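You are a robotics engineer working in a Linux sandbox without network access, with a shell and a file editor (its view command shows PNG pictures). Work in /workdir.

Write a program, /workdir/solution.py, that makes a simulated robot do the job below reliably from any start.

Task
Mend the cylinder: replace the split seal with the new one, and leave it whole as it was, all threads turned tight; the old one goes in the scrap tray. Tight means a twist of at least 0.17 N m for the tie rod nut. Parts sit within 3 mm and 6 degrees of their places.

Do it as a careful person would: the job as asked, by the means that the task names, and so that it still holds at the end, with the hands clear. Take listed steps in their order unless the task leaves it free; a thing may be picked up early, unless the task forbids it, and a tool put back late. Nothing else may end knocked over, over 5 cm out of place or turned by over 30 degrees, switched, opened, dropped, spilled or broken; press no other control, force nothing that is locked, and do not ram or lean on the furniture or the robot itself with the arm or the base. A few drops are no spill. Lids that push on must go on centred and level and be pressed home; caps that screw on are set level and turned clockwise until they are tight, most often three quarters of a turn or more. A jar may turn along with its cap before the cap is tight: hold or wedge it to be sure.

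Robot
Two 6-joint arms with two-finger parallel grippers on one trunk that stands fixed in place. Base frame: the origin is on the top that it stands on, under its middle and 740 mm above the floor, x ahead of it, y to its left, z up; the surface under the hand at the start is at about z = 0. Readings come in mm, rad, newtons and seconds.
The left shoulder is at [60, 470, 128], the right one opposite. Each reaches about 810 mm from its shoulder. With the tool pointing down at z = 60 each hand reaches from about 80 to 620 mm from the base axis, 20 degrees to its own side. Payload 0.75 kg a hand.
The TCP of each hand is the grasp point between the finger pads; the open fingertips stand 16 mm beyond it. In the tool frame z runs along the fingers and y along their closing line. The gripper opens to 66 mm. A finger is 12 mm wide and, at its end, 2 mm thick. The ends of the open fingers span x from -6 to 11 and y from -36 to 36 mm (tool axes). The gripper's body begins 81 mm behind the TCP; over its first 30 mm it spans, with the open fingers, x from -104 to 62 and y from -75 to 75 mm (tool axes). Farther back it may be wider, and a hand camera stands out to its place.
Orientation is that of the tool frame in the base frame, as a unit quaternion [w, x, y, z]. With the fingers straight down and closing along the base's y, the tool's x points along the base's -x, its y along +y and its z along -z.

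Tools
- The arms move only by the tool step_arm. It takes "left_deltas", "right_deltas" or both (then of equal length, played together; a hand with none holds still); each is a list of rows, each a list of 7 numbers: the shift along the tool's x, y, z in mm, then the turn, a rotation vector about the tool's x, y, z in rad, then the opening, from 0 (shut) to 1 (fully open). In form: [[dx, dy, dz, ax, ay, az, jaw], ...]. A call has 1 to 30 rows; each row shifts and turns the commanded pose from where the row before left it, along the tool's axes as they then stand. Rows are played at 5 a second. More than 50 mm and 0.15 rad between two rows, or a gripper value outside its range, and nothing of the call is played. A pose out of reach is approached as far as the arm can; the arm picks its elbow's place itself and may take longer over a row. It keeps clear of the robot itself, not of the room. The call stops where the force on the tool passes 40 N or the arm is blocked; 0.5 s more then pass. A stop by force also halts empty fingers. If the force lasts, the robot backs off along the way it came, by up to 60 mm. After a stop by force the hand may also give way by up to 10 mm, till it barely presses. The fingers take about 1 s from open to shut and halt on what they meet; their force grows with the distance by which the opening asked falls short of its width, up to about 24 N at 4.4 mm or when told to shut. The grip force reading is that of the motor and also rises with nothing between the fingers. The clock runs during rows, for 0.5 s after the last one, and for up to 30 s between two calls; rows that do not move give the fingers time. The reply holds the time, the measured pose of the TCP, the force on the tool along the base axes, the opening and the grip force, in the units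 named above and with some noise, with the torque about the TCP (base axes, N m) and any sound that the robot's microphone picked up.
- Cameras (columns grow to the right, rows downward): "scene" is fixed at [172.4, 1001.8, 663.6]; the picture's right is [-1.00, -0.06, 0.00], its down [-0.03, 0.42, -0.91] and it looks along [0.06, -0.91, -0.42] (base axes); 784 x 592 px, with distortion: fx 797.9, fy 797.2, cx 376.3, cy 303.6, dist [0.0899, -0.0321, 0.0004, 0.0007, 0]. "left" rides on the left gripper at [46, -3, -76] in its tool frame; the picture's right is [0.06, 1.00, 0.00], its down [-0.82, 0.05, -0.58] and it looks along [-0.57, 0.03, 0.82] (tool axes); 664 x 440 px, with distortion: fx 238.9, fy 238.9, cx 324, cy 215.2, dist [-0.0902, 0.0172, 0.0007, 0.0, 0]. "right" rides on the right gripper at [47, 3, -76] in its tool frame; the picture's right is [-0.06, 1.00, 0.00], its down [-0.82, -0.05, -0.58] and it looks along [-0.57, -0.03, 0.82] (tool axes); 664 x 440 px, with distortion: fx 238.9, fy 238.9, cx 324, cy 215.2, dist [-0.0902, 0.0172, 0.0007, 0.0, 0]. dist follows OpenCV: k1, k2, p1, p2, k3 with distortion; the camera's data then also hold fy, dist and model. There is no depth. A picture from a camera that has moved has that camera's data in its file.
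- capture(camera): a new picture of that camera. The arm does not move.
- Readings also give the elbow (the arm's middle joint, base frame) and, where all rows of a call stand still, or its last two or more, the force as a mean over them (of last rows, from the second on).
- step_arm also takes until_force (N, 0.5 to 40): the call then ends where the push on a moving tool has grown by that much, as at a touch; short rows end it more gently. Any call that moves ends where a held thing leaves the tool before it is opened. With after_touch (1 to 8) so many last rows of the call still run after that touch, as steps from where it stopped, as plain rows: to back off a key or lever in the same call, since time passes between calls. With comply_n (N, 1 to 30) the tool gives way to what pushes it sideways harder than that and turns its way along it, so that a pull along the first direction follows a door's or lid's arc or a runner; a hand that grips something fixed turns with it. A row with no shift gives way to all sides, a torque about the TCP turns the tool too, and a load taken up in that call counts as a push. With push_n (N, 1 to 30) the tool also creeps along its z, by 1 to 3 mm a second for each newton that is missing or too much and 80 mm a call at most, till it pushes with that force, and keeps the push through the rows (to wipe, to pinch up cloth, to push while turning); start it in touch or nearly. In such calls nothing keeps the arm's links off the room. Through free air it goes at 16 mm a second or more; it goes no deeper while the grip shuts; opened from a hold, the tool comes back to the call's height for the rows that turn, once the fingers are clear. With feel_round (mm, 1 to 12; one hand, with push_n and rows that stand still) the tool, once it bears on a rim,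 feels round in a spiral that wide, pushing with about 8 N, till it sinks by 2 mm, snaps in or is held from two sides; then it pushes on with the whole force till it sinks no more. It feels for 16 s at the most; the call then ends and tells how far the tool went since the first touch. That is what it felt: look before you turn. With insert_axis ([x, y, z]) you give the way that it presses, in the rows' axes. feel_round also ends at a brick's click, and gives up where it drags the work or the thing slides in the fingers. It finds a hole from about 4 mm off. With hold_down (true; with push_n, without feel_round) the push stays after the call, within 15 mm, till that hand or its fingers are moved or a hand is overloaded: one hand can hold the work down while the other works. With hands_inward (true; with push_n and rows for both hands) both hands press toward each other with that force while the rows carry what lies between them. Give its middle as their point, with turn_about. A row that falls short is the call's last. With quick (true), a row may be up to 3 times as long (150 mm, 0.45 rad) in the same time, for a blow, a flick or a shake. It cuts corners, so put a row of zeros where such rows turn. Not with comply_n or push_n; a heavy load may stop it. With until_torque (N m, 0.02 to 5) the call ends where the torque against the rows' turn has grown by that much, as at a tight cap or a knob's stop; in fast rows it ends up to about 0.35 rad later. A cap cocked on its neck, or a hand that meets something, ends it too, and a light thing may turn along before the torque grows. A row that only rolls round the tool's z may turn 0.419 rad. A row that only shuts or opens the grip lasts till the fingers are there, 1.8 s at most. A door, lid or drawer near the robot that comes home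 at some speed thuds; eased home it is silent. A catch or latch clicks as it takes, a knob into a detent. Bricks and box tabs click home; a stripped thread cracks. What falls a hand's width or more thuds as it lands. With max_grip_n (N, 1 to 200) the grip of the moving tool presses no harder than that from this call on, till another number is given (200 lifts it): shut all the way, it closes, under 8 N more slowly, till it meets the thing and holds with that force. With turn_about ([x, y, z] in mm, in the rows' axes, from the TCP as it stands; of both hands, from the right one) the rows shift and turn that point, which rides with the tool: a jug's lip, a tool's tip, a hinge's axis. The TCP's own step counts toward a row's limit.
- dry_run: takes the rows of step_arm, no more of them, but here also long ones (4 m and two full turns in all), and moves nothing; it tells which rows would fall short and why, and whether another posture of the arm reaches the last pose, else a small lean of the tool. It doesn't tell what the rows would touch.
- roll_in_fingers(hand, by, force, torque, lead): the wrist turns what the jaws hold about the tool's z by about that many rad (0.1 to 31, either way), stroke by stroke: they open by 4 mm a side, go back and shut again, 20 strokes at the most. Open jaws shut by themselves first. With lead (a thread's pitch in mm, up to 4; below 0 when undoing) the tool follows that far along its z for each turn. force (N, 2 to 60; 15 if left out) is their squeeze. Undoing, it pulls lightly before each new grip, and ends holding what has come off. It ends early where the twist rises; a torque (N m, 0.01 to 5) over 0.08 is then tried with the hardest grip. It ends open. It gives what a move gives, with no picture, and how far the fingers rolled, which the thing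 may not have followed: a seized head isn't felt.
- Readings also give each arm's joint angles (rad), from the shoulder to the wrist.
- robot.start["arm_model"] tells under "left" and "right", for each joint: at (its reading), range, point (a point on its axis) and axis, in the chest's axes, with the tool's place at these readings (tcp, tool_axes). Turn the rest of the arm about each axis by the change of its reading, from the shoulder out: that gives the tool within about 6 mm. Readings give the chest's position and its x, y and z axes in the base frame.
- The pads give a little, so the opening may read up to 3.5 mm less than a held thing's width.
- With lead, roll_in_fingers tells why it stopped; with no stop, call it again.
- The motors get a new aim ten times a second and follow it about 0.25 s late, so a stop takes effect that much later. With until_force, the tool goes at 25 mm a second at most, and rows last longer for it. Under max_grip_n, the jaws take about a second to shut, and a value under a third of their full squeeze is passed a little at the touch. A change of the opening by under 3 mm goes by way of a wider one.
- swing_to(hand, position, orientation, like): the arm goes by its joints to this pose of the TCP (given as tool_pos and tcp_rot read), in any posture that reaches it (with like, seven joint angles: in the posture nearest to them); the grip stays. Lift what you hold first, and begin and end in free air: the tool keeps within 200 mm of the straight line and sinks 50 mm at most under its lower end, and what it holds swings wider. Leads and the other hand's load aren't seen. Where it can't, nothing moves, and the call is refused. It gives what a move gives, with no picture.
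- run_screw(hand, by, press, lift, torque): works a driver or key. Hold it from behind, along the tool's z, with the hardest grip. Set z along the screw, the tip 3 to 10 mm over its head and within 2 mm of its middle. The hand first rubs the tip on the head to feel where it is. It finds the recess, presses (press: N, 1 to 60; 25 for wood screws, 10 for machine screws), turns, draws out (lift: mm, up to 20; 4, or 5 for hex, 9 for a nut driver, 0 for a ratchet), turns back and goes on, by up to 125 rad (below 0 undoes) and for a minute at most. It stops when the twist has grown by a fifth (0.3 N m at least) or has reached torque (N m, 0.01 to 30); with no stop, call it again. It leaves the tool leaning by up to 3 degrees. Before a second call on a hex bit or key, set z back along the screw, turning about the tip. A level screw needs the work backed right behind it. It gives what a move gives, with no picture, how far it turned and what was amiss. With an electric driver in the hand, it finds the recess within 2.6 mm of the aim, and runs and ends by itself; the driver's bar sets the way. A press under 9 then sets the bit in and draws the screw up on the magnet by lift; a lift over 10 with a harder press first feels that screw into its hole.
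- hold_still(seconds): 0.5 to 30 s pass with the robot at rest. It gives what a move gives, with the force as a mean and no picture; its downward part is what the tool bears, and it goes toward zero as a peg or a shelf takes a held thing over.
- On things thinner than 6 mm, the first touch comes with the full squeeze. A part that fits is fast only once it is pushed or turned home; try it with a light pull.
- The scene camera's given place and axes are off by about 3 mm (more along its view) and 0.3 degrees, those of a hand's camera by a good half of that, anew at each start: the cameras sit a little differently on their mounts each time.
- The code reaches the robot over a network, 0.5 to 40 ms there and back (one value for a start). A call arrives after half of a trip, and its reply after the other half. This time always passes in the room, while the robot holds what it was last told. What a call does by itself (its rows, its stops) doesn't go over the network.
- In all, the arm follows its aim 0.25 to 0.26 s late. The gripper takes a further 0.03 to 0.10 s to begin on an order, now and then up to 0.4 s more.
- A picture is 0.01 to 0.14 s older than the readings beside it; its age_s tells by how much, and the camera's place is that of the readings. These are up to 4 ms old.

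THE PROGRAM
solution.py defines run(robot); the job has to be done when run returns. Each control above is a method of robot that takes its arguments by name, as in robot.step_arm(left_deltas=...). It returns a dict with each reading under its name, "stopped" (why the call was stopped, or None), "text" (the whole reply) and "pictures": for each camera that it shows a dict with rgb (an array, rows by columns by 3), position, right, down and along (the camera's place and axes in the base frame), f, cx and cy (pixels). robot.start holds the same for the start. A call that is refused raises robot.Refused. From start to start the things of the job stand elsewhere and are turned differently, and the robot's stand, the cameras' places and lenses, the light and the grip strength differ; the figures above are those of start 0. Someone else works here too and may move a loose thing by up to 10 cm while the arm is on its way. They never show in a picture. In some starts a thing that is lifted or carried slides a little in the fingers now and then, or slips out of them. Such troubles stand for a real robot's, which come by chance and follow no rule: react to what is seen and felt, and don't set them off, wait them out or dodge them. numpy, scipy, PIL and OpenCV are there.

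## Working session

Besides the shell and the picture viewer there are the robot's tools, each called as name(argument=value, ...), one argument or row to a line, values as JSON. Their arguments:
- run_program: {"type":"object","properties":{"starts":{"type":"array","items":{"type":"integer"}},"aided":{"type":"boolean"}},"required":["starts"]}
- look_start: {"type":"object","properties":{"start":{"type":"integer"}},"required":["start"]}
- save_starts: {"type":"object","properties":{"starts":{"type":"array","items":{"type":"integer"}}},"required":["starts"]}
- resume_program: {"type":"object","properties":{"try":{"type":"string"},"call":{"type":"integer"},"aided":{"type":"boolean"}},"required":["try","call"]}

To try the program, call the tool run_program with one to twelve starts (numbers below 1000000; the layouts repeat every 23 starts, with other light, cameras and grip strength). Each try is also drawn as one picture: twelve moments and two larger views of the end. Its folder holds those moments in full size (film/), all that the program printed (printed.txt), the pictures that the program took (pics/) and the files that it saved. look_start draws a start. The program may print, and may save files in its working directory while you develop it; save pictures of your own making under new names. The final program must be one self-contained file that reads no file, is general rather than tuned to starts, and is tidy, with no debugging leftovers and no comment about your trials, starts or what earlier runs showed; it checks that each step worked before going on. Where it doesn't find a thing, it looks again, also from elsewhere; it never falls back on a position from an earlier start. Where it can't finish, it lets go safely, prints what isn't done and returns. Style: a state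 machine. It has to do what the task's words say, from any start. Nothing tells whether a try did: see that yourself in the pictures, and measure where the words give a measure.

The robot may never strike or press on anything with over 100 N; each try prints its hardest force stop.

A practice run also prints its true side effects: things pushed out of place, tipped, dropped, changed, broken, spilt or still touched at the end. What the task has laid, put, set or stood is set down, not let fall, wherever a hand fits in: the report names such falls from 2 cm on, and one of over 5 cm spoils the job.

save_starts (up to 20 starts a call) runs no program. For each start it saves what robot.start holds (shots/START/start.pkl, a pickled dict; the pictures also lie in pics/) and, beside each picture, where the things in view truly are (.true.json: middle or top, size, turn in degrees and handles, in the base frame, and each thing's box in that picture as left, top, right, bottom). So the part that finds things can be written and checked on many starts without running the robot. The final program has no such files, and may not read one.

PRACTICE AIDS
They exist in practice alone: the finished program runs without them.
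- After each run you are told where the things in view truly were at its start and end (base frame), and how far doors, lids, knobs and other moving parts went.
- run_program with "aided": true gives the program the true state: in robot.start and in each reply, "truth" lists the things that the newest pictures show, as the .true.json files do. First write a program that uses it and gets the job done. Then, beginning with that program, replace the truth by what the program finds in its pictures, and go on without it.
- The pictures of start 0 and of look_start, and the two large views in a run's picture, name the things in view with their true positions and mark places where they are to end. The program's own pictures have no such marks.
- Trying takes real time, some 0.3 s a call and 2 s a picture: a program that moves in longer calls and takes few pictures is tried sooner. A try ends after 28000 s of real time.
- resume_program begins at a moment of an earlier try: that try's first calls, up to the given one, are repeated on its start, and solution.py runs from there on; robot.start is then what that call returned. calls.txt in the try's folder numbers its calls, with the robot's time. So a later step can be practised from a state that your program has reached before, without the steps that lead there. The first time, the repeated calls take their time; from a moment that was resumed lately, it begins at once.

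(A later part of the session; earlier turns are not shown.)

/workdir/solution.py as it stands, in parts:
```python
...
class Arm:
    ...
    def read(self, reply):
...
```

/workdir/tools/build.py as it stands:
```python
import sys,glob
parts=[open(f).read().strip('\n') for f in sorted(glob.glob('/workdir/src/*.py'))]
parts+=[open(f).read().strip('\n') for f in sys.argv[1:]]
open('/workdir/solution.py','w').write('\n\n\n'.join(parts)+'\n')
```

run_program(
  starts=[230,231,232,233,234,235,236,237,238,239,240,241],
  aided=true,
)

```text
start 230: the program ran to its end; ended at 1514 s after 978 calls; force stops 0; side effects: none; picture: runs/038_start230/film.png
truly, at the start (base frame, mm): piston rod middle [243.0, 0.0, 98.0], turned -90.0 degrees; new seal middle [122.0, -71.0, 7.0], turned -128.0 degrees; cylinder barrel middle [243.0, 0.0, 74.0], turned -90.0 degrees; cylinder head middle [237.0, 0.0, 129.0], turned -90.0 degrees; tie rod nut middle [215.0, 28.0, 143.0], turned -90.0 degrees; tie rod nut middle [271.0, 28.0, 143.0], turned -90.0 degrees; tie rod nut middle [215.0, -28.0, 143.0], turned -90.0 degrees; tie rod nut middle [271.0, -28.0, 143.0], turned -90.0 degrees; scrap tray top [262.0, -176.0, 4.0], turned -56.0 degrees; scrap tray middle [262.0, -176.0, 11.0], turned -56.0 degrees; yellow-capped suction cup middle [68.0, -230.0, 22.0], turned -80.0 degrees; leaflet middle [571.0, -73.0, 133.0], turned -101.0 degrees
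truly, at the end (base frame, mm): piston rod middle [243.0, 0.0, 98.0], turned -90.0 degrees; cylinder barrel middle [243.0, 0.0, 74.0], turned -90.0 degrees; cylinder head middle [237.0, -1.0, 129.0], turned -90.0 degrees; tie rod nut middle [215.0, 28.0, 143.0], turned 170.0 degrees; tie rod nut middle [271.0, 28.0, 143.0], turned -162.0 degrees; tie rod nut middle [215.0, -28.0, 143.0], turned 117.0 degrees; tie rod nut middle [271.0, -28.0, 143.0], turned -179.0 degrees; split seal middle [262.0, -180.0, 11.0], turned -121.0 degrees; scrap tray top [262.0, -176.0, 4.0], turned -56.0 degrees; brass stem nut middle [278.0, 480.0, 7.0], turned -90.0 degrees; bellows cup middle [348.0, 480.0, 15.0], turned -90.0 degrees; backing plate middle [206.0, 550.0, 16.0], turned -90.0 degrees; brass stem nut middle [278.0, 545.0, 7.0], turned -90.0 degrees; plate rest middle [206.0, 550.0, 6.0], turned -90.0 degrees; bellows cup middle [348.0, 545.0, 15.0], turned -90.0 degrees; brass stem nut middle [278.0, 610.0, 7.0], turned -90.0 degrees
The cylinder has its new seal and is whole and tight; the split seal is in the scrap tray.

start 231: the program ran to its end; ended at 1416 s after 954 calls; force stops 0; side effects: none; picture: runs/038_start231/film.png
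truly, at the start (base frame, mm): piston rod middle [243.0, -100.0, 98.0], turned -90.0 degrees; new seal middle [131.0, -213.0, 7.0], turned 105.0 degrees; cylinder barrel middle [243.0, -100.0, 74.0], turned -90.0 degrees; cylinder head middle [237.0, -100.0, 129.0], turned -90.0 degrees; tie rod nut middle [215.0, -72.0, 143.0], turned -90.0 degrees; tie rod nut middle [271.0, -72.0, 143.0], turned -90.0 degrees; tie rod nut middle [215.0, -128.0, 143.0], turned -90.0 degrees; tie rod nut middle [271.0, -128.0, 143.0], turned -90.0 degrees; scrap tray top [243.0, -390.0, 4.0], turned -90.0 degrees; bellows cup middle [348.0, 445.0, 15.0], turned -90.0 degrees; bellows cup middle [348.0, 510.0, 15.0], turned -90.0 degrees; brass stem nut middle [278.0, 445.0, 7.0], turned -90.0 degrees; brass stem nut middle [278.0, 510.0, 7.0], turned -90.0 degrees; backing plate middle [206.0, 450.0, 16.0], turned -90.0 degrees; bellows cup middle [348.0, 380.0, 15.0], turned -90.0 degrees; brass stem nut middle [278.0, 380.0, 7.0], turned -90.0 degrees
truly, at the end (base frame, mm): piston rod middle [243.0, -100.0, 98.0], turned -90.0 degrees; new seal middle [243.0, -100.0, 57.0], turned -61.0 degrees; cylinder barrel middle [243.0, -100.0, 74.0], turned -90.0 degrees; cylinder head middle [237.0, -100.0, 129.0], turned -90.0 degrees; tie rod nut middle [215.0, -72.0, 143.0], turned 119.0 degrees; tie rod nut middle [271.0, -72.0, 143.0], turned 114.0 degrees; tie rod nut middle [215.0, -128.0, 143.0], turned 159.0 degrees; tie rod nut middle [271.0, -128.0, 143.0], turned 175.0 degrees; split seal middle [241.0, -391.0, 11.0], turned 75.0 degrees; scrap tray top [243.0, -390.0, 4.0], turned -90.0 degrees; backing plate middle [206.0, 450.0, 16.0], turned -90.0 degrees; brass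 stem nut middle [278.0, 380.0, 7.0], turned -90.0 degrees; scrap tray middle [243.0, -390.0, 11.0], turned -90.0 degrees; brass stem nut middle [278.0, 445.0, 7.0], turned -90.0 degrees; bellows cup middle [348.0, 380.0, 15.0], turned -90.0 degrees; plate rest middle [206.0, 450.0, 6.0], turned -90.0 degrees
The cylinder has its new seal and is whole and tight; the split seal is in the scrap tray.

start 232: the program ran to its end; ended at 1444 s after 965 calls; force stops 0; side effects: none; picture: runs/038_start232/film.png
truly, at the start (base frame, mm): piston rod middle [243.0, -100.0, 98.0], turned -90.0 degrees; new seal middle [183.0, 10.0, 7.0], turned 108.0 degrees; cylinder barrel middle [243.0, -100.0, 74.0], turned -90.0 degrees; cylinder head middle [237.0, -100.0, 129.0], turned -90.0 degrees; tie rod nut middle [215.0, -72.0, 143.0], turned -90.0 degrees; tie rod nut middle [271.0, -72.0, 143.0], turned -90.0 degrees; tie rod nut middle [215.0, -128.0, 143.0], turned -90.0 degrees; tie rod nut middle [271.0, -128.0, 143.0], turned -90.0 degrees; scrap tray top [206.0, -347.0, 4.0], turned 132.0 degrees; bellows cup middle [348.0, 445.0, 15.0], turned -90.0 degrees; bellows cup middle [348.0, 510.0, 15.0], turned -90.0 degrees; brass stem nut middle [278.0, 445.0, 7.0], turned -90.0 degrees; brass stem nut middle [278.0, 510.0, 7.0], turned -90.0 degrees; backing plate middle [206.0, 450.0, 16.0], turned -90.0 degrees; bellows cup middle [348.0, 380.0, 15.0], turned -90.0 degrees; brass stem nut middle [278.0, 380.0, 7.0], turned -90.0 degrees
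truly, at the end (base frame, mm): piston rod middle [243.0, -100.0, 98.0], turned -89.0 degrees; new seal middle [243.0, -100.0, 57.0], turned 123.0 degrees; cylinder barrel middle [243.0, -100.0, 74.0], turned -91.0 degrees; cylinder head middle [237.0, -100.0, 129.0], turned -90.0 degrees; tie rod nut middle [215.0, -72.0, 143.0], turned -124.0 degrees; tie rod nut middle [271.0, -72.0, 143.0], turned 98.0 degrees; tie rod nut middle [215.0, -128.0, 143.0], turned 166.0 degrees; tie rod nut middle [271.0, -128.0, 143.0], turned 177.0 degrees; split seal middle [205.0, -346.0, 11.0], turned 75.0 degrees; scrap tray top [206.0, -347.0, 4.0], turned 132.0 degrees; backing plate middle [206.0, 450.0, 16.0], turned -90.0 degrees; brass stem nut middle [278.0, 380.0, 7.0], turned -90.0 degrees; brass stem nut middle [278.0, 445.0, 7.0], turned -90.0 degrees; plate rest middle [206.0, 450.0, 6.0], turned -90.0 degrees; bellows cup middle [348.0, 380.0, 15.0], turned -90.0 degrees; scrap tray middle [206.0, -347.0, 11.0], turned 132.0 degrees
Setback: the first nut is not as it was last seen.
Setback: the first nut is not as it was last seen.
The cylinder has its new seal and is whole and tight; the split seal is in the scrap tray.

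start 233: the program ran to its end; ended at 1504 s after 983 calls; force stops 0; side effects: none; picture: runs/038_start233/film.png
truly, at the start (base frame, mm): piston rod middle [243.0, 0.0, 98.0], turned -90.0 degrees; new seal middle [76.0, -81.0, 7.0], turned 63.0 degrees; cylinder barrel middle [243.0, 0.0, 74.0], turned -90.0 degrees; cylinder head middle [237.0, 0.0, 129.0], turned -90.0 degrees; tie rod nut middle [215.0, 28.0, 143.0], turned -90.0 degrees; tie rod nut middle [271.0, 28.0, 143.0], turned -90.0 degrees; tie rod nut middle [215.0, -28.0, 143.0], turned -90.0 degrees; tie rod nut middle [271.0, -28.0, 143.0], turned -90.0 degrees; scrap tray top [243.0, -290.0, 4.0], turned -90.0 degrees; scrap tray middle [243.0, -290.0, 11.0], turned -90.0 degrees; leaflet middle [537.0, 103.0, 133.0], turned -89.0 degrees; yellow-capped suction cup middle [68.0, -230.0, 22.0], turned -80.0 degrees
truly, at the end (base frame, mm): piston rod middle [243.0, 0.0, 98.0], turned -91.0 degrees; cylinder barrel middle [243.0, 0.0, 74.0], turned -90.0 degrees; cylinder head middle [237.0, 0.0, 129.0], turned -90.0 degrees; tie rod nut middle [215.0, 28.0, 143.0], turned -170.0 degrees; tie rod nut middle [271.0, 28.0, 143.0], turned 62.0 degrees; tie rod nut middle [215.0, -28.0, 143.0], turned 124.0 degrees; tie rod nut middle [271.0, -28.0, 143.0], turned -158.0 degrees; split seal middle [253.0, -300.0, 11.0], turned 83.0 degrees; scrap tray top [243.0, -290.0, 4.0], turned -90.0 degrees; brass stem nut middle [278.0, 480.0, 7.0], turned -90.0 degrees; bellows cup middle [348.0, 480.0, 15.0], turned -90.0 degrees; scrap tray middle [243.0, -290.0, 11.0], turned -90.0 degrees; backing plate middle [206.0, 550.0, 16.0], turned -90.0 degrees; brass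 stem nut middle [278.0, 545.0, 7.0], turned -90.0 degrees; plate rest middle [206.0, 550.0, 6.0], turned -90.0 degrees; bellows cup middle [348.0, 545.0, 15.0], turned -90.0 degrees
The cylinder has its new seal and is whole and tight; the split seal is in the scrap tray.

start 234: the program ran to its end; ended at 1537 s after 1000 calls; force stops 0; side effects: none; picture: runs/038_start234/film.png
truly, at the start (base frame, mm): piston rod middle [243.0, 0.0, 98.0], turned -90.0 degrees; new seal middle [311.0, -159.0, 7.0], turned 177.0 degrees; cylinder barrel middle [243.0, 0.0, 74.0], turned -90.0 degrees; cylinder head middle [237.0, 0.0, 129.0], turned -90.0 degrees; tie rod nut middle [215.0, 28.0, 143.0], turned -90.0 degrees; tie rod nut middle [271.0, 28.0, 143.0], turned -90.0 degrees; tie rod nut middle [215.0, -28.0, 143.0], turned -90.0 degrees; tie rod nut middle [271.0, -28.0, 143.0], turned -90.0 degrees; scrap tray top [180.0, -187.0, 4.0], turned 7.0 degrees; scrap tray middle [180.0, -187.0, 11.0], turned 7.0 degrees; leaflet middle [517.0, -71.0, 133.0], turned -70.0 degrees; yellow-capped suction cup middle [68.0, -230.0, 22.0], turned -80.0 degrees
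truly, at the end (base frame, mm): piston rod middle [243.0, 0.0, 98.0], turned -91.0 degrees; cylinder barrel middle [243.0, 0.0, 74.0], turned -91.0 degrees; cylinder head middle [237.0, 0.0, 129.0], turned -90.0 degrees; tie rod nut middle [215.0, 28.0, 143.0], turned 152.0 degrees; tie rod nut middle [271.0, 28.0, 143.0], turned -164.0 degrees; tie rod nut middle [215.0, -28.0, 143.0], turned -176.0 degrees; tie rod nut middle [271.0, -28.0, 143.0], turned 130.0 degrees; split seal middle [179.0, -188.0, 11.0], turned -62.0 degrees; scrap tray top [180.0, -187.0, 4.0], turned 7.0 degrees; brass stem nut middle [278.0, 480.0, 7.0], turned -90.0 degrees; bellows cup middle [348.0, 480.0, 15.0], turned -90.0 degrees; backing plate middle [206.0, 550.0, 16.0], turned -90.0 degrees; brass stem nut middle [278.0, 545.0, 7.0], turned -90.0 degrees; plate rest middle [206.0, 550.0, 6.0], turned -90.0 degrees; bellows cup middle [348.0, 545.0, 15.0], turned -90.0 degrees; brass stem nut middle [278.0, 610.0, 7.0], turned -90.0 degrees
The cylinder has its new seal and is whole and tight; the split seal is in the scrap tray.

start 235: the program ran to its end; ended at 1478 s after 986 calls; force stops 0; side effects: none; picture: runs/038_start235/film.png
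truly, at the start (base frame, mm): piston rod middle [243.0, -100.0, 98.0], turned -90.0 degrees; new seal middle [356.0, -78.0, 7.0], turned -105.0 degrees; cylinder barrel middle [243.0, -100.0, 74.0], turned -90.0 degrees; cylinder head middle [237.0, -100.0, 129.0], turned -90.0 degrees; tie rod nut middle [215.0, -72.0, 143.0], turned -90.0 degrees; tie rod nut middle [271.0, -72.0, 143.0], turned -90.0 degrees; tie rod nut middle [215.0, -128.0, 143.0], turned -90.0 degrees; tie rod nut middle [271.0, -128.0, 143.0], turned -90.0 degrees; scrap tray top [230.0, -348.0, 4.0], turned -153.0 degrees; scrap tray middle [230.0, -348.0, 11.0], turned -153.0 degrees; bellows cup middle [348.0, 445.0, 15.0], turned -90.0 degrees; bellows cup middle [348.0, 510.0, 15.0], turned -90.0 degrees; brass stem nut middle [278.0, 445.0, 7.0], turned -90.0 degrees; brass stem nut middle [278.0, 510.0, 7.0], turned -90.0 degrees; backing plate middle [206.0, 450.0, 16.0], turned -90.0 degrees; bellows cup middle [348.0, 380.0, 15.0], turned -90.0 degrees
truly, at the end (base frame, mm): piston rod middle [243.0, -100.0, 98.0], turned -89.0 degrees; new seal middle [243.0, -100.0, 57.0], turned 165.0 degrees; cylinder barrel middle [243.0, -100.0, 74.0], turned -91.0 degrees; cylinder head middle [237.0, -100.0, 129.0], turned -90.0 degrees; tie rod nut middle [215.0, -72.0, 143.0], turned 180.0 degrees; tie rod nut middle [271.0, -72.0, 143.0], turned 129.0 degrees; tie rod nut middle [215.0, -128.0, 143.0], turned -176.0 degrees; tie rod nut middle [271.0, -128.0, 143.0], turned -77.0 degrees; split seal middle [230.0, -349.0, 11.0], turned 75.0 degrees; scrap tray top [230.0, -348.0, 4.0], turned -153.0 degrees; backing plate middle [206.0, 450.0, 16.0], turned -90.0 degrees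; brass stem nut middle [278.0, 380.0, 7.0], turned -90.0 degrees; brass stem nut middle [278.0, 445.0, 7.0], turned -90.0 degrees; bellows cup middle [348.0, 380.0, 15.0], turned -90.0 degrees; plate rest middle [206.0, 450.0, 6.0], turned -90.0 degrees; bellows cup middle [348.0, 445.0, 15.0], turned -90.0 degrees
Setback: stopped in row 11 (right hand): the held thing left the tool; the commanded pose is now the measured one.
The cylinder has its new seal and is whole and tight; the split seal is in the scrap tray.

start 236: the program ran to its end; ended at 1487 s after 984 calls; force stops 0; side effects: none; picture: runs/038_start236/film.png
truly, at the start (base frame, mm): piston rod middle [243.0, -100.0, 98.0], turned -90.0 degrees; new seal middle [76.0, -134.0, 7.0], turned -179.0 degrees; cylinder barrel middle [243.0, -100.0, 74.0], turned -90.0 degrees; cylinder head middle [237.0, -100.0, 129.0], turned -90.0 degrees; tie rod nut middle [215.0, -72.0, 143.0], turned -90.0 degrees; tie rod nut middle [271.0, -72.0, 143.0], turned -90.0 degrees; tie rod nut middle [215.0, -128.0, 143.0], turned -90.0 degrees; tie rod nut middle [271.0, -128.0, 143.0], turned -90.0 degrees; scrap tray top [209.0, -294.0, 4.0], turned 169.0 degrees; bellows cup middle [348.0, 445.0, 15.0], turned -90.0 degrees; bellows cup middle [348.0, 510.0, 15.0], turned -90.0 degrees; scrap tray middle [209.0, -294.0, 11.0], turned 169.0 degrees; brass stem nut middle [278.0, 445.0, 7.0], turned -90.0 degrees; brass stem nut middle [278.0, 510.0, 7.0], turned -90.0 degrees; backing plate middle [206.0, 450.0, 16.0], turned -90.0 degrees; bellows cup middle [348.0, 380.0, 15.0], turned -90.0 degrees
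truly, at the end (base frame, mm): piston rod middle [243.0, -100.0, 98.0], turned -90.0 degrees; new seal middle [243.0, -100.0, 57.0], turned -124.0 degrees; cylinder barrel middle [243.0, -100.0, 74.0], turned -90.0 degrees; cylinder head middle [237.0, -100.0, 129.0], turned -90.0 degrees; tie rod nut middle [215.0, -72.0, 143.0], turned -177.0 degrees; tie rod nut middle [271.0, -72.0, 143.0], turned 171.0 degrees; tie rod nut middle [215.0, -128.0, 143.0], turned 105.0 degrees; tie rod nut middle [271.0, -128.0, 143.0], turned -174.0 degrees; split seal middle [214.0, -296.0, 11.0], turned -93.0 degrees; scrap tray top [209.0, -294.0, 4.0], turned 169.0 degrees; backing plate middle [206.0, 450.0, 16.0], turned -90.0 degrees; brass stem nut middle [278.0, 380.0, 7.0], turned -90.0 degrees; brass stem nut middle [278.0, 445.0, 7.0], turned -90.0 degrees; plate rest middle [206.0, 450.0, 6.0], turned -90.0 degrees; bellows cup middle [348.0, 380.0, 15.0], turned -90.0 degrees; bellows cup middle [348.0, 445.0, 15.0], turned -90.0 degrees
Setback: the head is not as it was last seen.
Setback: the head is not as it was last seen.
The cylinder has its new seal and is whole and tight; the split seal is in the scrap tray.

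start 237: the program ran to its end; ended at 1460 s after 966 calls; force stops 0; side effects: none; picture: runs/038_start237/film.png
truly, at the start (base frame, mm): piston rod middle [243.0, -100.0, 98.0], turned -90.0 degrees; new seal middle [135.0, -40.0, 7.0], turned 106.0 degrees; cylinder barrel middle [243.0, -100.0, 74.0], turned -90.0 degrees; cylinder head middle [237.0, -100.0, 129.0], turned -90.0 degrees; tie rod nut middle [215.0, -72.0, 143.0], turned -90.0 degrees; tie rod nut middle [271.0, -72.0, 143.0], turned -90.0 degrees; tie rod nut middle [215.0, -128.0, 143.0], turned -90.0 degrees; tie rod nut middle [271.0, -128.0, 143.0], turned -90.0 degrees; scrap tray top [203.0, -309.0, 4.0], turned -122.0 degrees; bellows cup middle [348.0, 445.0, 15.0], turned -90.0 degrees; bellows cup middle [348.0, 510.0, 15.0], turned -90.0 degrees; brass stem nut middle [278.0, 445.0, 7.0], turned -90.0 degrees; brass stem nut middle [278.0, 510.0, 7.0], turned -90.0 degrees; backing plate middle [206.0, 450.0, 16.0], turned -90.0 degrees; bellows cup middle [348.0, 380.0, 15.0], turned -90.0 degrees; brass stem nut middle [278.0, 380.0, 7.0], turned -90.0 degrees
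truly, at the end (base frame, mm): piston rod middle [243.0, -100.0, 98.0], turned -89.0 degrees; new seal middle [244.0, -100.0, 57.0], turned 152.0 degrees; cylinder barrel middle [243.0, -100.0, 74.0], turned -90.0 degrees; cylinder head middle [237.0, -100.0, 129.0], turned -90.0 degrees; tie rod nut middle [215.0, -72.0, 143.0], turned 163.0 degrees; tie rod nut middle [271.0, -72.0, 143.0], turned 120.0 degrees; tie rod nut middle [215.0, -128.0, 143.0], turned 0.0 degrees; tie rod nut middle [271.0, -128.0, 143.0], turned 159.0 degrees; split seal middle [201.0, -309.0, 11.0], turned 89.0 degrees; scrap tray top [203.0, -309.0, 4.0], turned -122.0 degrees; backing plate middle [206.0, 450.0, 16.0], turned -90.0 degrees; brass stem nut middle [278.0, 380.0, 7.0], turned -90.0 degrees; brass stem nut middle [278.0, 445.0, 7.0], turned -90.0 degrees; plate rest middle [206.0, 450.0, 6.0], turned -90.0 degrees; bellows cup middle [348.0, 380.0, 15.0], turned -90.0 degrees; bellows cup middle [348.0, 445.0, 15.0], turned -90.0 degrees
The cylinder has its new seal and is whole and tight; the split seal is in the scrap tray.

start 238: the program ran to its end; ended at 1459 s after 983 calls; force stops 0; side effects: none; picture: runs/038_start238/film.png
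truly, at the start (base frame, mm): piston rod middle [243.0, -100.0, 98.0], turned -90.0 degrees; new seal middle [102.0, -105.0, 7.0], turned -154.0 degrees; cylinder barrel middle [243.0, -100.0, 74.0], turned -90.0 degrees; cylinder head middle [237.0, -100.0, 129.0], turned -90.0 degrees; tie rod nut middle [215.0, -72.0, 143.0], turned -90.0 degrees; tie rod nut middle [271.0, -72.0, 143.0], turned -90.0 degrees; tie rod nut middle [215.0, -128.0, 143.0], turned -90.0 degrees; tie rod nut middle [271.0, -128.0, 143.0], turned -90.0 degrees; scrap tray top [243.0, -390.0, 4.0], turned -90.0 degrees; bellows cup middle [348.0, 445.0, 15.0], turned -90.0 degrees; bellows cup middle [348.0, 510.0, 15.0], turned -90.0 degrees; bellows cup middle [348.0, 380.0, 15.0], turned -90.0 degrees; scrap tray middle [243.0, -390.0, 11.0], turned -90.0 degrees; brass stem nut middle [278.0, 445.0, 7.0], turned -90.0 degrees; brass stem nut middle [278.0, 510.0, 7.0], turned -90.0 degrees; brass stem nut middle [278.0, 380.0, 7.0], turned -90.0 degrees
truly, at the end (base frame, mm): piston rod middle [243.0, -100.0, 98.0], turned -89.0 degrees; new seal middle [243.0, -100.0, 57.0], turned 100.0 degrees; cylinder barrel middle [243.0, -100.0, 74.0], turned -90.0 degrees; cylinder head middle [237.0, -100.0, 129.0], turned -90.0 degrees; tie rod nut middle [215.0, -72.0, 143.0], turned 159.0 degrees; tie rod nut middle [271.0, -72.0, 143.0], turned 149.0 degrees; tie rod nut middle [215.0, -128.0, 143.0], turned 159.0 degrees; tie rod nut middle [271.0, -128.0, 143.0], turned 148.0 degrees; split seal middle [247.0, -389.0, 11.0], turned -110.0 degrees; scrap tray top [243.0, -390.0, 4.0], turned -90.0 degrees; brass stem nut middle [278.0, 380.0, 7.0], turned -90.0 degrees;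 backing plate middle [206.0, 450.0, 16.0], turned -90.0 degrees; brass stem nut middle [278.0, 445.0, 7.0], turned -90.0 degrees; scrap tray middle [243.0, -390.0, 11.0], turned -90.0 degrees; bellows cup middle [348.0, 380.0, 15.0], turned -90.0 degrees; plate rest middle [206.0, 450.0, 6.0], turned -90.0 degrees
The cylinder has its new seal and is whole and tight; the split seal is in the scrap tray.

start 239: the program ran to its end; ended at 1453 s after 961 calls; force stops 0; side effects: none; picture: runs/038_start239/film.png
truly, at the start (base frame, mm): piston rod middle [243.0, -100.0, 98.0], turned -90.0 degrees; new seal middle [59.0, -147.0, 7.0], turned -18.0 degrees; cylinder barrel middle [243.0, -100.0, 74.0], turned -90.0 degrees; cylinder head middle [237.0, -100.0, 129.0], turned -90.0 degrees; tie rod nut middle [215.0, -72.0, 143.0], turned -90.0 degrees; tie rod nut middle [271.0, -72.0, 143.0], turned -90.0 degrees; tie rod nut middle [215.0, -128.0, 143.0], turned -90.0 degrees; tie rod nut middle [271.0, -128.0, 143.0], turned -90.0 degrees; scrap tray top [243.0, -390.0, 4.0], turned -90.0 degrees; bellows cup middle [348.0, 445.0, 15.0], turned -90.0 degrees; bellows cup middle [348.0, 510.0, 15.0], turned -90.0 degrees; bellows cup middle [348.0, 380.0, 15.0], turned -90.0 degrees; brass stem nut middle [278.0, 445.0, 7.0], turned -90.0 degrees; brass stem nut middle [278.0, 510.0, 7.0], turned -90.0 degrees; scrap tray middle [243.0, -390.0, 11.0], turned -90.0 degrees; brass stem nut middle [278.0, 380.0, 7.0], turned -90.0 degrees
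truly, at the end (base frame, mm): piston rod middle [243.0, -100.0, 98.0], turned -90.0 degrees; cylinder barrel middle [243.0, -100.0, 74.0], turned -90.0 degrees; cylinder head middle [237.0, -100.0, 129.0], turned -90.0 degrees; tie rod nut middle [215.0, -72.0, 143.0], turned 123.0 degrees; tie rod nut middle [271.0, -72.0, 143.0], turned -167.0 degrees; tie rod nut middle [215.0, -128.0, 143.0], turned 164.0 degrees; tie rod nut middle [271.0, -128.0, 143.0], turned 138.0 degrees; split seal middle [243.0, -386.0, 11.0], turned 60.0 degrees; scrap tray top [243.0, -390.0, 4.0], turned -90.0 degrees; backing plate middle [206.0, 450.0, 16.0], turned -90.0 degrees; brass stem nut middle [278.0, 380.0, 7.0], turned -90.0 degrees; brass stem nut middle [278.0, 445.0, 7.0], turned -90.0 degrees; scrap tray middle [243.0, -390.0, 11.0], turned -90.0 degrees; plate rest middle [206.0, 450.0, 6.0], turned -90.0 degrees; bellows cup middle [348.0, 380.0, 15.0], turned -90.0 degrees; bellows cup middle [348.0, 445.0, 15.0], turned -90.0 degrees
The cylinder has its new seal and is whole and tight; the split seal is in the scrap tray.

start 240: the program ran to its end; ended at 1648 s after 1107 calls; force stops 0; side effects: none; picture: runs/038_start240/film.png
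truly, at the start (base frame, mm): piston rod middle [243.0, 0.0, 98.0], turned -90.0 degrees; new seal middle [132.0, -129.0, 7.0], turned -86.0 degrees; cylinder barrel middle [243.0, 0.0, 74.0], turned -90.0 degrees; cylinder head middle [237.0, 0.0, 129.0], turned -90.0 degrees; tie rod nut middle [215.0, 28.0, 143.0], turned -90.0 degrees; tie rod nut middle [271.0, 28.0, 143.0], turned -90.0 degrees; tie rod nut middle [215.0, -28.0, 143.0], turned -90.0 degrees; tie rod nut middle [271.0, -28.0, 143.0], turned -90.0 degrees; scrap tray top [243.0, -290.0, 4.0], turned -90.0 degrees; bellows cup middle [348.0, 480.0, 15.0], turned -90.0 degrees; scrap tray middle [243.0, -290.0, 11.0], turned -90.0 degrees; brass stem nut middle [278.0, 480.0, 7.0], turned -90.0 degrees; bellows cup middle [348.0, 545.0, 15.0], turned -90.0 degrees; brass stem nut middle [278.0, 545.0, 7.0], turned -90.0 degrees; backing plate middle [206.0, 550.0, 16.0], turned -90.0 degrees; plate rest middle [206.0, 550.0, 6.0], turned -90.0 degrees
truly, at the end (base frame, mm): piston rod middle [243.0, 0.0, 98.0], turned -87.0 degrees; cylinder barrel middle [243.0, 0.0, 74.0], turned -90.0 degrees; cylinder head middle [237.0, 0.0, 129.0], turned -90.0 degrees; tie rod nut middle [215.0, 28.0, 143.0], turned 106.0 degrees; tie rod nut middle [271.0, 28.0, 143.0], turned -180.0 degrees; tie rod nut middle [215.0, -28.0, 143.0], turned -173.0 degrees; tie rod nut middle [271.0, -28.0, 143.0], turned 180.0 degrees; split seal middle [251.0, -298.0, 11.0], turned 89.0 degrees; scrap tray top [243.0, -290.0, 4.0], turned -90.0 degrees; brass stem nut middle [278.0, 480.0, 7.0], turned -90.0 degrees; bellows cup middle [348.0, 480.0, 15.0], turned -90.0 degrees; scrap tray middle [243.0, -290.0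, 11.0], turned -90.0 degrees; backing plate middle [206.0, 550.0, 16.0], turned -90.0 degrees; brass stem nut middle [278.0, 545.0, 7.0], turned -90.0 degrees; plate rest middle [206.0, 550.0, 6.0], turned -90.0 degrees; bellows cup middle [348.0, 545.0, 15.0], turned -90.0 degrees
Setback: the third nut has left the fingers.
Setback: the fingers are 0 mm apart, not on the third nut.
Setback: the new seal sticks 5 mm over its seat.
The cylinder has its new seal and is whole and tight; the split seal is in the scrap tray.

start 241: the program ran to its end; ended at 1611 s after 1033 calls; force stops 0; side effects: none; picture: runs/038_start241/film.png
truly, at the start (base frame, mm): piston rod middle [243.0, 0.0, 98.0], turned -90.0 degrees; new seal middle [108.0, -55.0, 7.0], turned -174.0 degrees; cylinder barrel middle [243.0, 0.0, 74.0], turned -90.0 degrees; cylinder head middle [237.0, 0.0, 129.0], turned -90.0 degrees; tie rod nut middle [215.0, 28.0, 143.0], turned -90.0 degrees; tie rod nut middle [271.0, 28.0, 143.0], turned -90.0 degrees; tie rod nut middle [215.0, -28.0, 143.0], turned -90.0 degrees; tie rod nut middle [271.0, -28.0, 143.0], turned -90.0 degrees; scrap tray top [286.0, -146.0, 4.0], turned 92.0 degrees; scrap tray middle [286.0, -146.0, 11.0], turned 92.0 degrees; leaflet middle [531.0, 74.0, 133.0], turned -74.0 degrees
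truly, at the end (base frame, mm): piston rod middle [243.0, 0.0, 98.0], turned -90.0 degrees; cylinder barrel middle [243.0, 0.0, 74.0], turned -90.0 degrees; cylinder head middle [237.0, 0.0, 129.0], turned -90.0 degrees; tie rod nut middle [215.0, 28.0, 143.0], turned 176.0 degrees; tie rod nut middle [271.0, 28.0, 143.0], turned 156.0 degrees; tie rod nut middle [215.0, -28.0, 143.0], turned -179.0 degrees; tie rod nut middle [271.0, -28.0, 143.0], turned 137.0 degrees; split seal middle [283.0, -152.0, 11.0], turned 131.0 degrees; scrap tray top [286.0, -146.0, 4.0], turned 92.0 degrees; brass stem nut middle [278.0, 480.0, 7.0], turned -90.0 degrees; bellows cup middle [348.0, 480.0, 15.0], turned -90.0 degrees; backing plate middle [206.0, 550.0, 16.0], turned -90.0 degrees; brass stem nut middle [278.0, 545.0, 7.0], turned -90.0 degrees; plate rest middle [206.0, 550.0, 6.0], turned -90.0 degrees; bellows cup middle [348.0, 545.0, 15.0], turned -90.0 degrees; brass stem nut middle [278.0, 610.0, 7.0], turned -90.0 degrees
The cylinder has its new seal and is whole and tight; the split seal is in the scrap tray.
```

```bash
cd /workdir; grep -n -B14 -A14 "Setback" runs/038_start240/log.txt | grep -v "  roll " | sed -E 's/( [0-9]{1,3}){12,}/ .../' | cut -c1-250
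```

```text
69-  move 136 z 159.0 miss [ 1.   0.1 -0.4  0.1 -0.1  0.3] F [  3.3 -12.8   3.1]
70-  settle True 1 [ 0.4  0.5 -1.5  0.2  0.  -0.1]
78-  take 173 20.8 32.3 [-0.4  0.   9.6]
79-  move 174 z 176.6 miss [-0.6 -0.4  0.4  0.   0.1 -0. ] F [-0.9  3.  -6.9]
80-== LIFT third nut call 174 t 310.2 cpu 17
81-  move 175 z 192.6 miss [ 0.6 -0.9  0.9 -0.2 -0.2  0.1] F [-2.1  2.9 -6.1]
82-  sight 176 l  fix [0. 0. 0. 0. 0. 0.] at [215.6  26.7 193.5] load [215.7  27.  166.9   0.1   0.2] slid [0. 0. 0. 0. 0. 0.] [([215.0, 28.0], [139.0, 161.0], 20.0, 0)]
83:   PRINT Setback: the third nut has left the fingers.
84-   FAILED -> RECOVER
85-== RECOVER third nut call 176 t 311.7 cpu 17
86-   ! 177 ['stopped in row 1 (left hand): the held thing left the tool; the commanded pose is now the measured one']
87-  move 181 z 205.0 miss [-0.9 -0.3 -0.1 -0.   0.1 -0.1] F [-4.9 14.8 -6.5]
88-== SEARCH third nut call 181 t 316.0 cpu 17
89-  travel l 181 183 [194.9  83.3 270. ] heading -70 q [1.25, 0.2, 1.18, -0.02, 1.75, -0.01] miss [-0.1 -1.7  0.9]
90-  sight 185 l 0.78/450 fix [ 0.4  0.4 -0.2 -0.  -0.1  0.1] at [194.6  82.  271.9]
91-  mounted third nut 1.00/33 1.00/33 1.00/33 True rise 6.9 [ 0.2 -1.   5.   0.3 -0.  -0. ] [([215.0, 28.0], [139.0, 161.0], 20.0, 0)] [([243.0, 0.0], [22.0, 174.0], -90.0, 0)]
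92-== UNSCREW third nut call 185 t 324.6 cpu 17
93-  travel l 186 187 [214.9  27.9 205. ] heading -70 q [1.25, 0.4, 1.09, -0.02, 1.63, -0.02] miss [ 1.3 -2.   2. ]
94-  sight 188 l 0.75/404 fix [-0.3 -0.2 -0.1 -0.1  0.  -0.1] at [215.9  25.7 206.9]
95-  sight 190 l 0.80/425 fix [ 0.1 -0.3  0.3 -0.1 -0.  -0. ] at [213.6  27.7 179.6]
96-  mounted third nut 0.97/62 0.97/63 0.97/63 True rise 7.3 [-0.1  0.2  7.3 -0.1  0.1 -0. ] [([215.0, 28.0], [139.0, 161.0], 20.0, 0)] [([243.0, 0.0], [22.0, 174.0], -90.0, 0)]
97-  settle True 2 [ 0.6  0.5  0.5 -0.2 -0.2  0.3]
98-  move 193 z 166.3 miss [-1.1  0.3  3.1 -0.3  0.1 -0.1] F [ 1.5 -1.7  4.5]
99-  settle True 1 [-0.4 -0.2  1.  -0.3 -0.1 -0. ]
100-   ! 198 ['stopped in row 7 (left hand): the held thing left the tool; the commanded pose is now the measured one']
102:   PRINT Setback: the fingers are 0 mm apart, not on the third nut.
103-   FAILED -> RECOVER
104-== RECOVER third nut call 198 t 339.0 cpu 18
105-  move 201 z 205.0 miss [-1.5 -0.3 -1.1 -0.1  0.1 -0.3] F [-4.6 14.3 -6.6]
106-== SEARCH third nut call 201 t 342.6 cpu 18
107-  travel l 201 202 [194.1  84.2 270. ] heading -70 q [1.26, 0.2, 1.19, -0.02, 1.76, -0.01] miss [-1.8  0.6 -2.9]
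108-  sight 204 l 0.79/455 fix [ 0.2  0.3 -0.1  0.  -0.1  0.1] at [192.   85.4 267.1]
109-  mounted third nut 1.00/33 1.00/33 1.00/33 True rise 6.8 [ 0.2 -1.   4.9  0.3 -0.  -0. ] [([215.0, 28.0], [139.0, 161.0], -8.0, 0)] [([243.0, 0.0], [22.0, 174.0], -90.0, 0)]
110-== UNSCREW third nut call 204 t 346.5 cpu 18
111-  travel l 205 206 [214.9  27.9 205. ] heading -70 q [1.25, 0.4, 1.1, -0.02, 1.63, -0.02] miss [ 1.3 -0.6  1.5]
112-  sight 207 l 0.75/409 fix [-0.3  0.1 -0.1 -0.1  0.1 -0.1] at [215.9  27.5 206.4]
113-  sight 209 l 0.79/425 fix [ 0.  -0.3  0.1 -0.1 -0.1 -0.1] at [215.   27.8 182.1]
114-  mounted third nut 0.98/62 0.98/62 0.98/62 True rise 7.5 [-0.1  0.1  6.9  0.2  0.2 -0. ] [([215.0, 28.0], [139.0, 161.0], -8.0, 0)] [([243.0, 0.0], [22.0, 174.0], -90.0, 0)]
115-  settle True 0 [ 0.  -0.2 -2.6  0.  -0.2 -0.3]
116-  move 210 z 166.5 miss [0.7 0.1 0.5 0.3 0.2 0.2] F [-0.6 -1.6  4.2]
--
273-  move 420 z 65.6 miss [-2.8  1.9  7.4  0.8  0.3  0.3] F [-3.7  3.3  5.4]
274-  sight 421 r ....50/724 fix [ 0.2  0.6  1.5  0.1  0.1 -0.1] at [249.9  -6.7  74.5] load [239.    3.6  54.6   1.8   0.9] slid [-0.7  0.3  1.4 -0.   0.   0. ] [([244.0, -1.0], [51.0, 74.0], -85.0, 8)]
275-  move 422 z 91.2 miss [-0.1 -0.9 -4.  -0.4 -0.2  0.4] F [-4.   1.5 -8.3]
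276-  sight 423 r ....62/570 fix [-0.2 -0.3 -0.7 -0.1  0.   0.1] at [253.4 -11.3  86.5] load [242.4  -0.1  66.3   2.    0.3] slid [-0.6 -0.8  1.   0.1 -0.4  0. ] [([247.0, -5.0], [65.0, 86.0], -85.0, 6)]
277-  settle True 1 [ 0.2 -0.2  0.4 -0.2 -0.1  0.6]
278-  move 425 z 73.2 miss [-0.1  1.7  7.4  0.8 -0.2 -0.1] F [-1.6  0.7  6. ]
279-  move 426 z 63.2 miss [-2.1  3.7 14.2  1.4  0.8 -0.4] F [-5.6 -4.6 19.6]
280-  sight 427 r ....67/644 fix [ 0.2 -0.1 -0.4  0.  -0.  -0. ] at [252.   -7.8  77. ] load [240.4   5.4  56.9   1.    1.2] slid [-0.2 -0.4  1.2  0.   0.4  0. ] [([246.0, -2.0], [55.0, 79.0], -86.0, 9)]
281-  move 428 z 91.4 miss [-1.4  0.4 -4.1 -0.2 -0.4  0.7] F [-4.4  4.8 -8. ]
282-  sight 429 r ....64/560 fix [-0.1  0.3  0.2 -0.   0.1  0.1] at [253.1 -12.   87.5] load [241.4   0.6  67.    2.2   0.2] slid [-0.1 -0.   0.1  0.  -0.2 -0.1] [([247.0, -6.0], [66.0, 88.0], -84.0, 7)]
283-  settle False 6 [-0.4  1.2  2.6  0.2  0.3  0.2]
284-  move 436 z 73.5 miss [-0.5  2.   6.3  0.7  0.4 -0.3] F [-10.    4.5   9.6]
285-  move 437 z 61.5 miss [-1.8  2.6 14.   1.3  0.3 -0.1] F [-12.    1.6  20.1]
286-  sight 438 r ....62/672 fix [ 0.   0.  -0.2  0.   0.   0. ] at [252.8 -10.1  75.2] load [241.1   3.1  55.1   1.4   1.4] slid [0. 0. 0. 0. 0. 0.] [([246.0, -4.0], [49.0, 83.0], -86.0, 17)]
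287:   PRINT Setback: the new seal sticks 5 mm over its seat.
288-   FAILED -> RECOVER
289-== RECOVER new seal call 438 t 700.1 cpu 42
290-== LIFT new seal call 439 t 701.4 cpu 42
291-  move 440 z 85.5 miss [-1.3  0.7 -5.5 -0.5 -0.1  0.2] F [ -6.3   9.5 -10. ]
292-  sight 441 r ....63/633 fix [ 0.2  0.   0.1 -0.   0.   0. ] at [253.4 -12.   80.1] load [239.9   1.   58.3   1.5   1.2] slid [ 0.3  0.9  2.1 -0.2  0.5  0.4] [([247.0, -6.0], [57.0, 84.0], -86.0, 11)]
293-  move 442 z 135.5 miss [ 0.5 -2.2 -0.7 -0.6 -0.1  0.2] F [-7.2  6.9 -9.4]
294-  sight 443 r ....66/307 fix [-0.1  0.1  0.  -0.   0.1  0.1] at [256.8 -15.6 134.8] load [242.2  -0.6 113.1   1.3   1. ] slid [-0.9 -0.4  1.9  0.   0.2  0.4] [([250.0, -9.0], [112.0, 139.0], -86.0, 12)]
295-  move 444 z 209.4 miss [10.6 -6.1  0.1 -0.4 -0.8 -1.1] F [-0.5  0.3 -6.5]
296-  sight 445 r 46 46 44 33 43 68 44 5 69 2 0.75/80 fix [ 0.  -0.   0.1  0.  -0.  -0. ] at [268.2 -21.6 209.6] load [255.2  -8.6 187.7  -0.2   1.1] slid [ 1.3  1.2 -2.2 -0.2  0.2  0.7] [([262.0, -15.0], [187.0, 214.0], -87.0, 12)]
297-== PARK new seal call 445 t 710.7 cpu 44
298-  travel r 445 446 [ 391.9 -313.9   50.9] heading 115 q [0.0, 0.45, 1.91, 0.87, 1.41, -2.47] miss [ 3.5 -6.2  1.3]
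299-  sight 447 r ....53/279 fix [-0.3  0.2  1.   0.7  0.3  0.1] at [ 395.1 -319.9   53.2] load [ 387.8 -304.6   30.2  -21.     4.7] slid [0. 0. 0. 0. 0. 0.] [([391.0, -311.0], [31.0, 54.0], -108.0, 8)]
300-  move 448 z 20.9 miss [-1.7  0.5 -0.3  0.1 -0.1  0.2] F [-4.9 -0.7  4.5]
301-  sight 452 r 57 57 57 57 57 57 0.57/340 fix [ 0.1  0.   0.  -0.   0.1 -0.1] at [ 391.8 -313.8   63.2]
```

```bash
cd /workdir; for s in 230 233 234 239 240 241; do grep "mounted new seal" runs/038_start$s/log.txt | tail -1 | sed -E 's/( [0-9]{1,3}){6,}/ .../' | cut -c1-200; done; grep -n -B6 -A10 "Setback" runs/038_start235/log.txt | sed -E 's/( [0-9]{1,3}){12,}/ .../' | cut -c1-220
```

```text
  mounted new seal ....27/146 True rise 0.0 [ 0.8  0.1  0.2 -0.4 -0.4 -0. ] [([244.0, 0.0], [50.0, 64.0], -52.0, 0)] [([243.0, 0.0], [22.0, 174.0], -90.0, 0)]
  mounted new seal ....29/148 True rise 0.0 [ 0.8 -0.2  0.3 -0.4 -0.4 -0. ] [([244.0, 0.0], [50.0, 64.0], 63.0, 0)] [([243.0, 0.0], [22.0, 174.0], -91.0, 0)]
  mounted new seal ....32/146 True rise 0.0 [ 0.2  0.1  0.1 -0.3 -0.4 -0. ] [([243.0, 0.0], [50.0, 64.0], -169.0, 0)] [([243.0, 0.0], [22.0, 174.0], -91.0, 0)]
  mounted new seal ....25/115 True rise 0.0 [-0.5 -0.2  0.3  0.3  0.8 -0. ] [([243.0, -100.0], [50.0, 64.0], 177.0, 0)] [([243.0, -100.0], [22.0, 174.0], -90.0, 0)]
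  mounted new seal ....36/143 True rise 0.0 [ 0.4  0.6  0.3 -0.3 -0.5  0. ] [([243.0, 0.0], [50.0, 64.0], -86.0, 0)] [([243.0, 0.0], [22.0, 174.0], -87.0, 0)]
  mounted new seal ....29/146 True rise 0.0 [-0.  -0.3  0.2 -0.7 -0.1 -0. ] [([243.0, -1.0], [50.0, 64.0], -144.0, 0)] [([243.0, 0.0], [22.0, 174.0], -90.0, 0)]
147-  move 279 z 137.7 miss [-0.2 -0.8 -1.2 -0.1  0.1 -0. ] F [ 2.5  4.7 -4.6]
148-  sight 280 r 0.81/213 0.82/418 fix [ 0.   0.1 -0.2 -0.   0.1 -0. ] at [242.8 -99.1 136.3] load [ 242.7 -100.6   62.6    0.1    0.2] slid [-0.2 -0.   0.1 -0.1 -0.2  0. ] [([243.0, -101.0], [63.0, 143.0], -90.0, 0)]
149-  move 281 z 179.7 miss [-1.   0.2 -1.3 -0.2  0.   0.1] F [ 0.  -0.4 -9. ]
150-  sight 282 r 0.88/234 0.81/323 fix [ 0.1 -0.  -0.1  0.   0.  -0. ] at [242.  -98.3 178.3] load [ 241.9 -100.2  104.6    0.2    0.3] slid [ 0.1  0.2 -0.1 -0.1  0.   0.1] [([242.0, -100.0], [105.0, 185.0], -90.0, 0)]
151-   ! 283 ['stopped in row 11 (right hand): the held thing left the tool; the commanded pose is now the measured one']
152-  move 283 z 270.7 miss [  1.6  -1.3 -46.8   0.1  -0.1  -0.2] F [3.9 5.3 6.3]
153:   PRINT Setback: stopped in row 11 (right hand): the held thing left the tool; the commanded pose is now the measured one.
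154-   FAILED -> RECOVER
155-== RECOVER barrel call 283 t 489.8 cpu 25
156-  move 288 z 223.4 miss [-0. -0.  0. -0.  0.  0.] F [ 0.  -1.3 -1.9]
157-== SEARCH barrel call 288 t 495.2 cpu 25
158-  travel r 288 289 [ 218.4 -155.2  270. ] heading 64 q [1.12, -0.01, 1.45, -0.02, 1.7, 0.01] miss [ 0.5 -0.1 -3.9]
159-  sight 290 r 67 67 67 67 67 67 0.67/529 fix [ 0.1  0.1 -0.2  0.  -0.1 -0. ] at [ 219.1 -155.2  265.9]
160-  mounted barrel 77 77 11 28 0.43/144 True rise 0.0 [-0.1 -0.  -0.6 -0.4 -0.2  0. ] [([243.0, -100.0], [34.0, 114.0], -95.0, 0)] [([243.0, -100.0], [22.0, 174.0], -90.0, 0)]
161-== GRIP barrel call 290 t 497.0 cpu 25
162-  travel r 291 292 [243. -98. 205.] heading 90 q [1.09, 0.11, 1.53, 0.06, 1.38, -0.47] miss [ 0.4 -0.  -1.1]
163-  sight 293 r 0.73/649 fix [ 0.  -0.4  0.   0.   0.1  0. ] at [243.4 -98.4 203.9]
```

```bash
cd /workdir; python3 tools/build.py; cp -r src /tmp/src_039; cp solution.py /tmp/solution_039.py; grep -n -i "truth\|pickle\|open(\|import " solution.py; python3 -c "import ast;ast.parse(open('solution.py').read())"; wc solution.py
```

```text
3:from dataclasses import dataclass
4:from enum import Enum, auto
5:from functools import lru_cache
7:import cv2
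8:import numpy as np
  2251  12991 108870 solution.py
```

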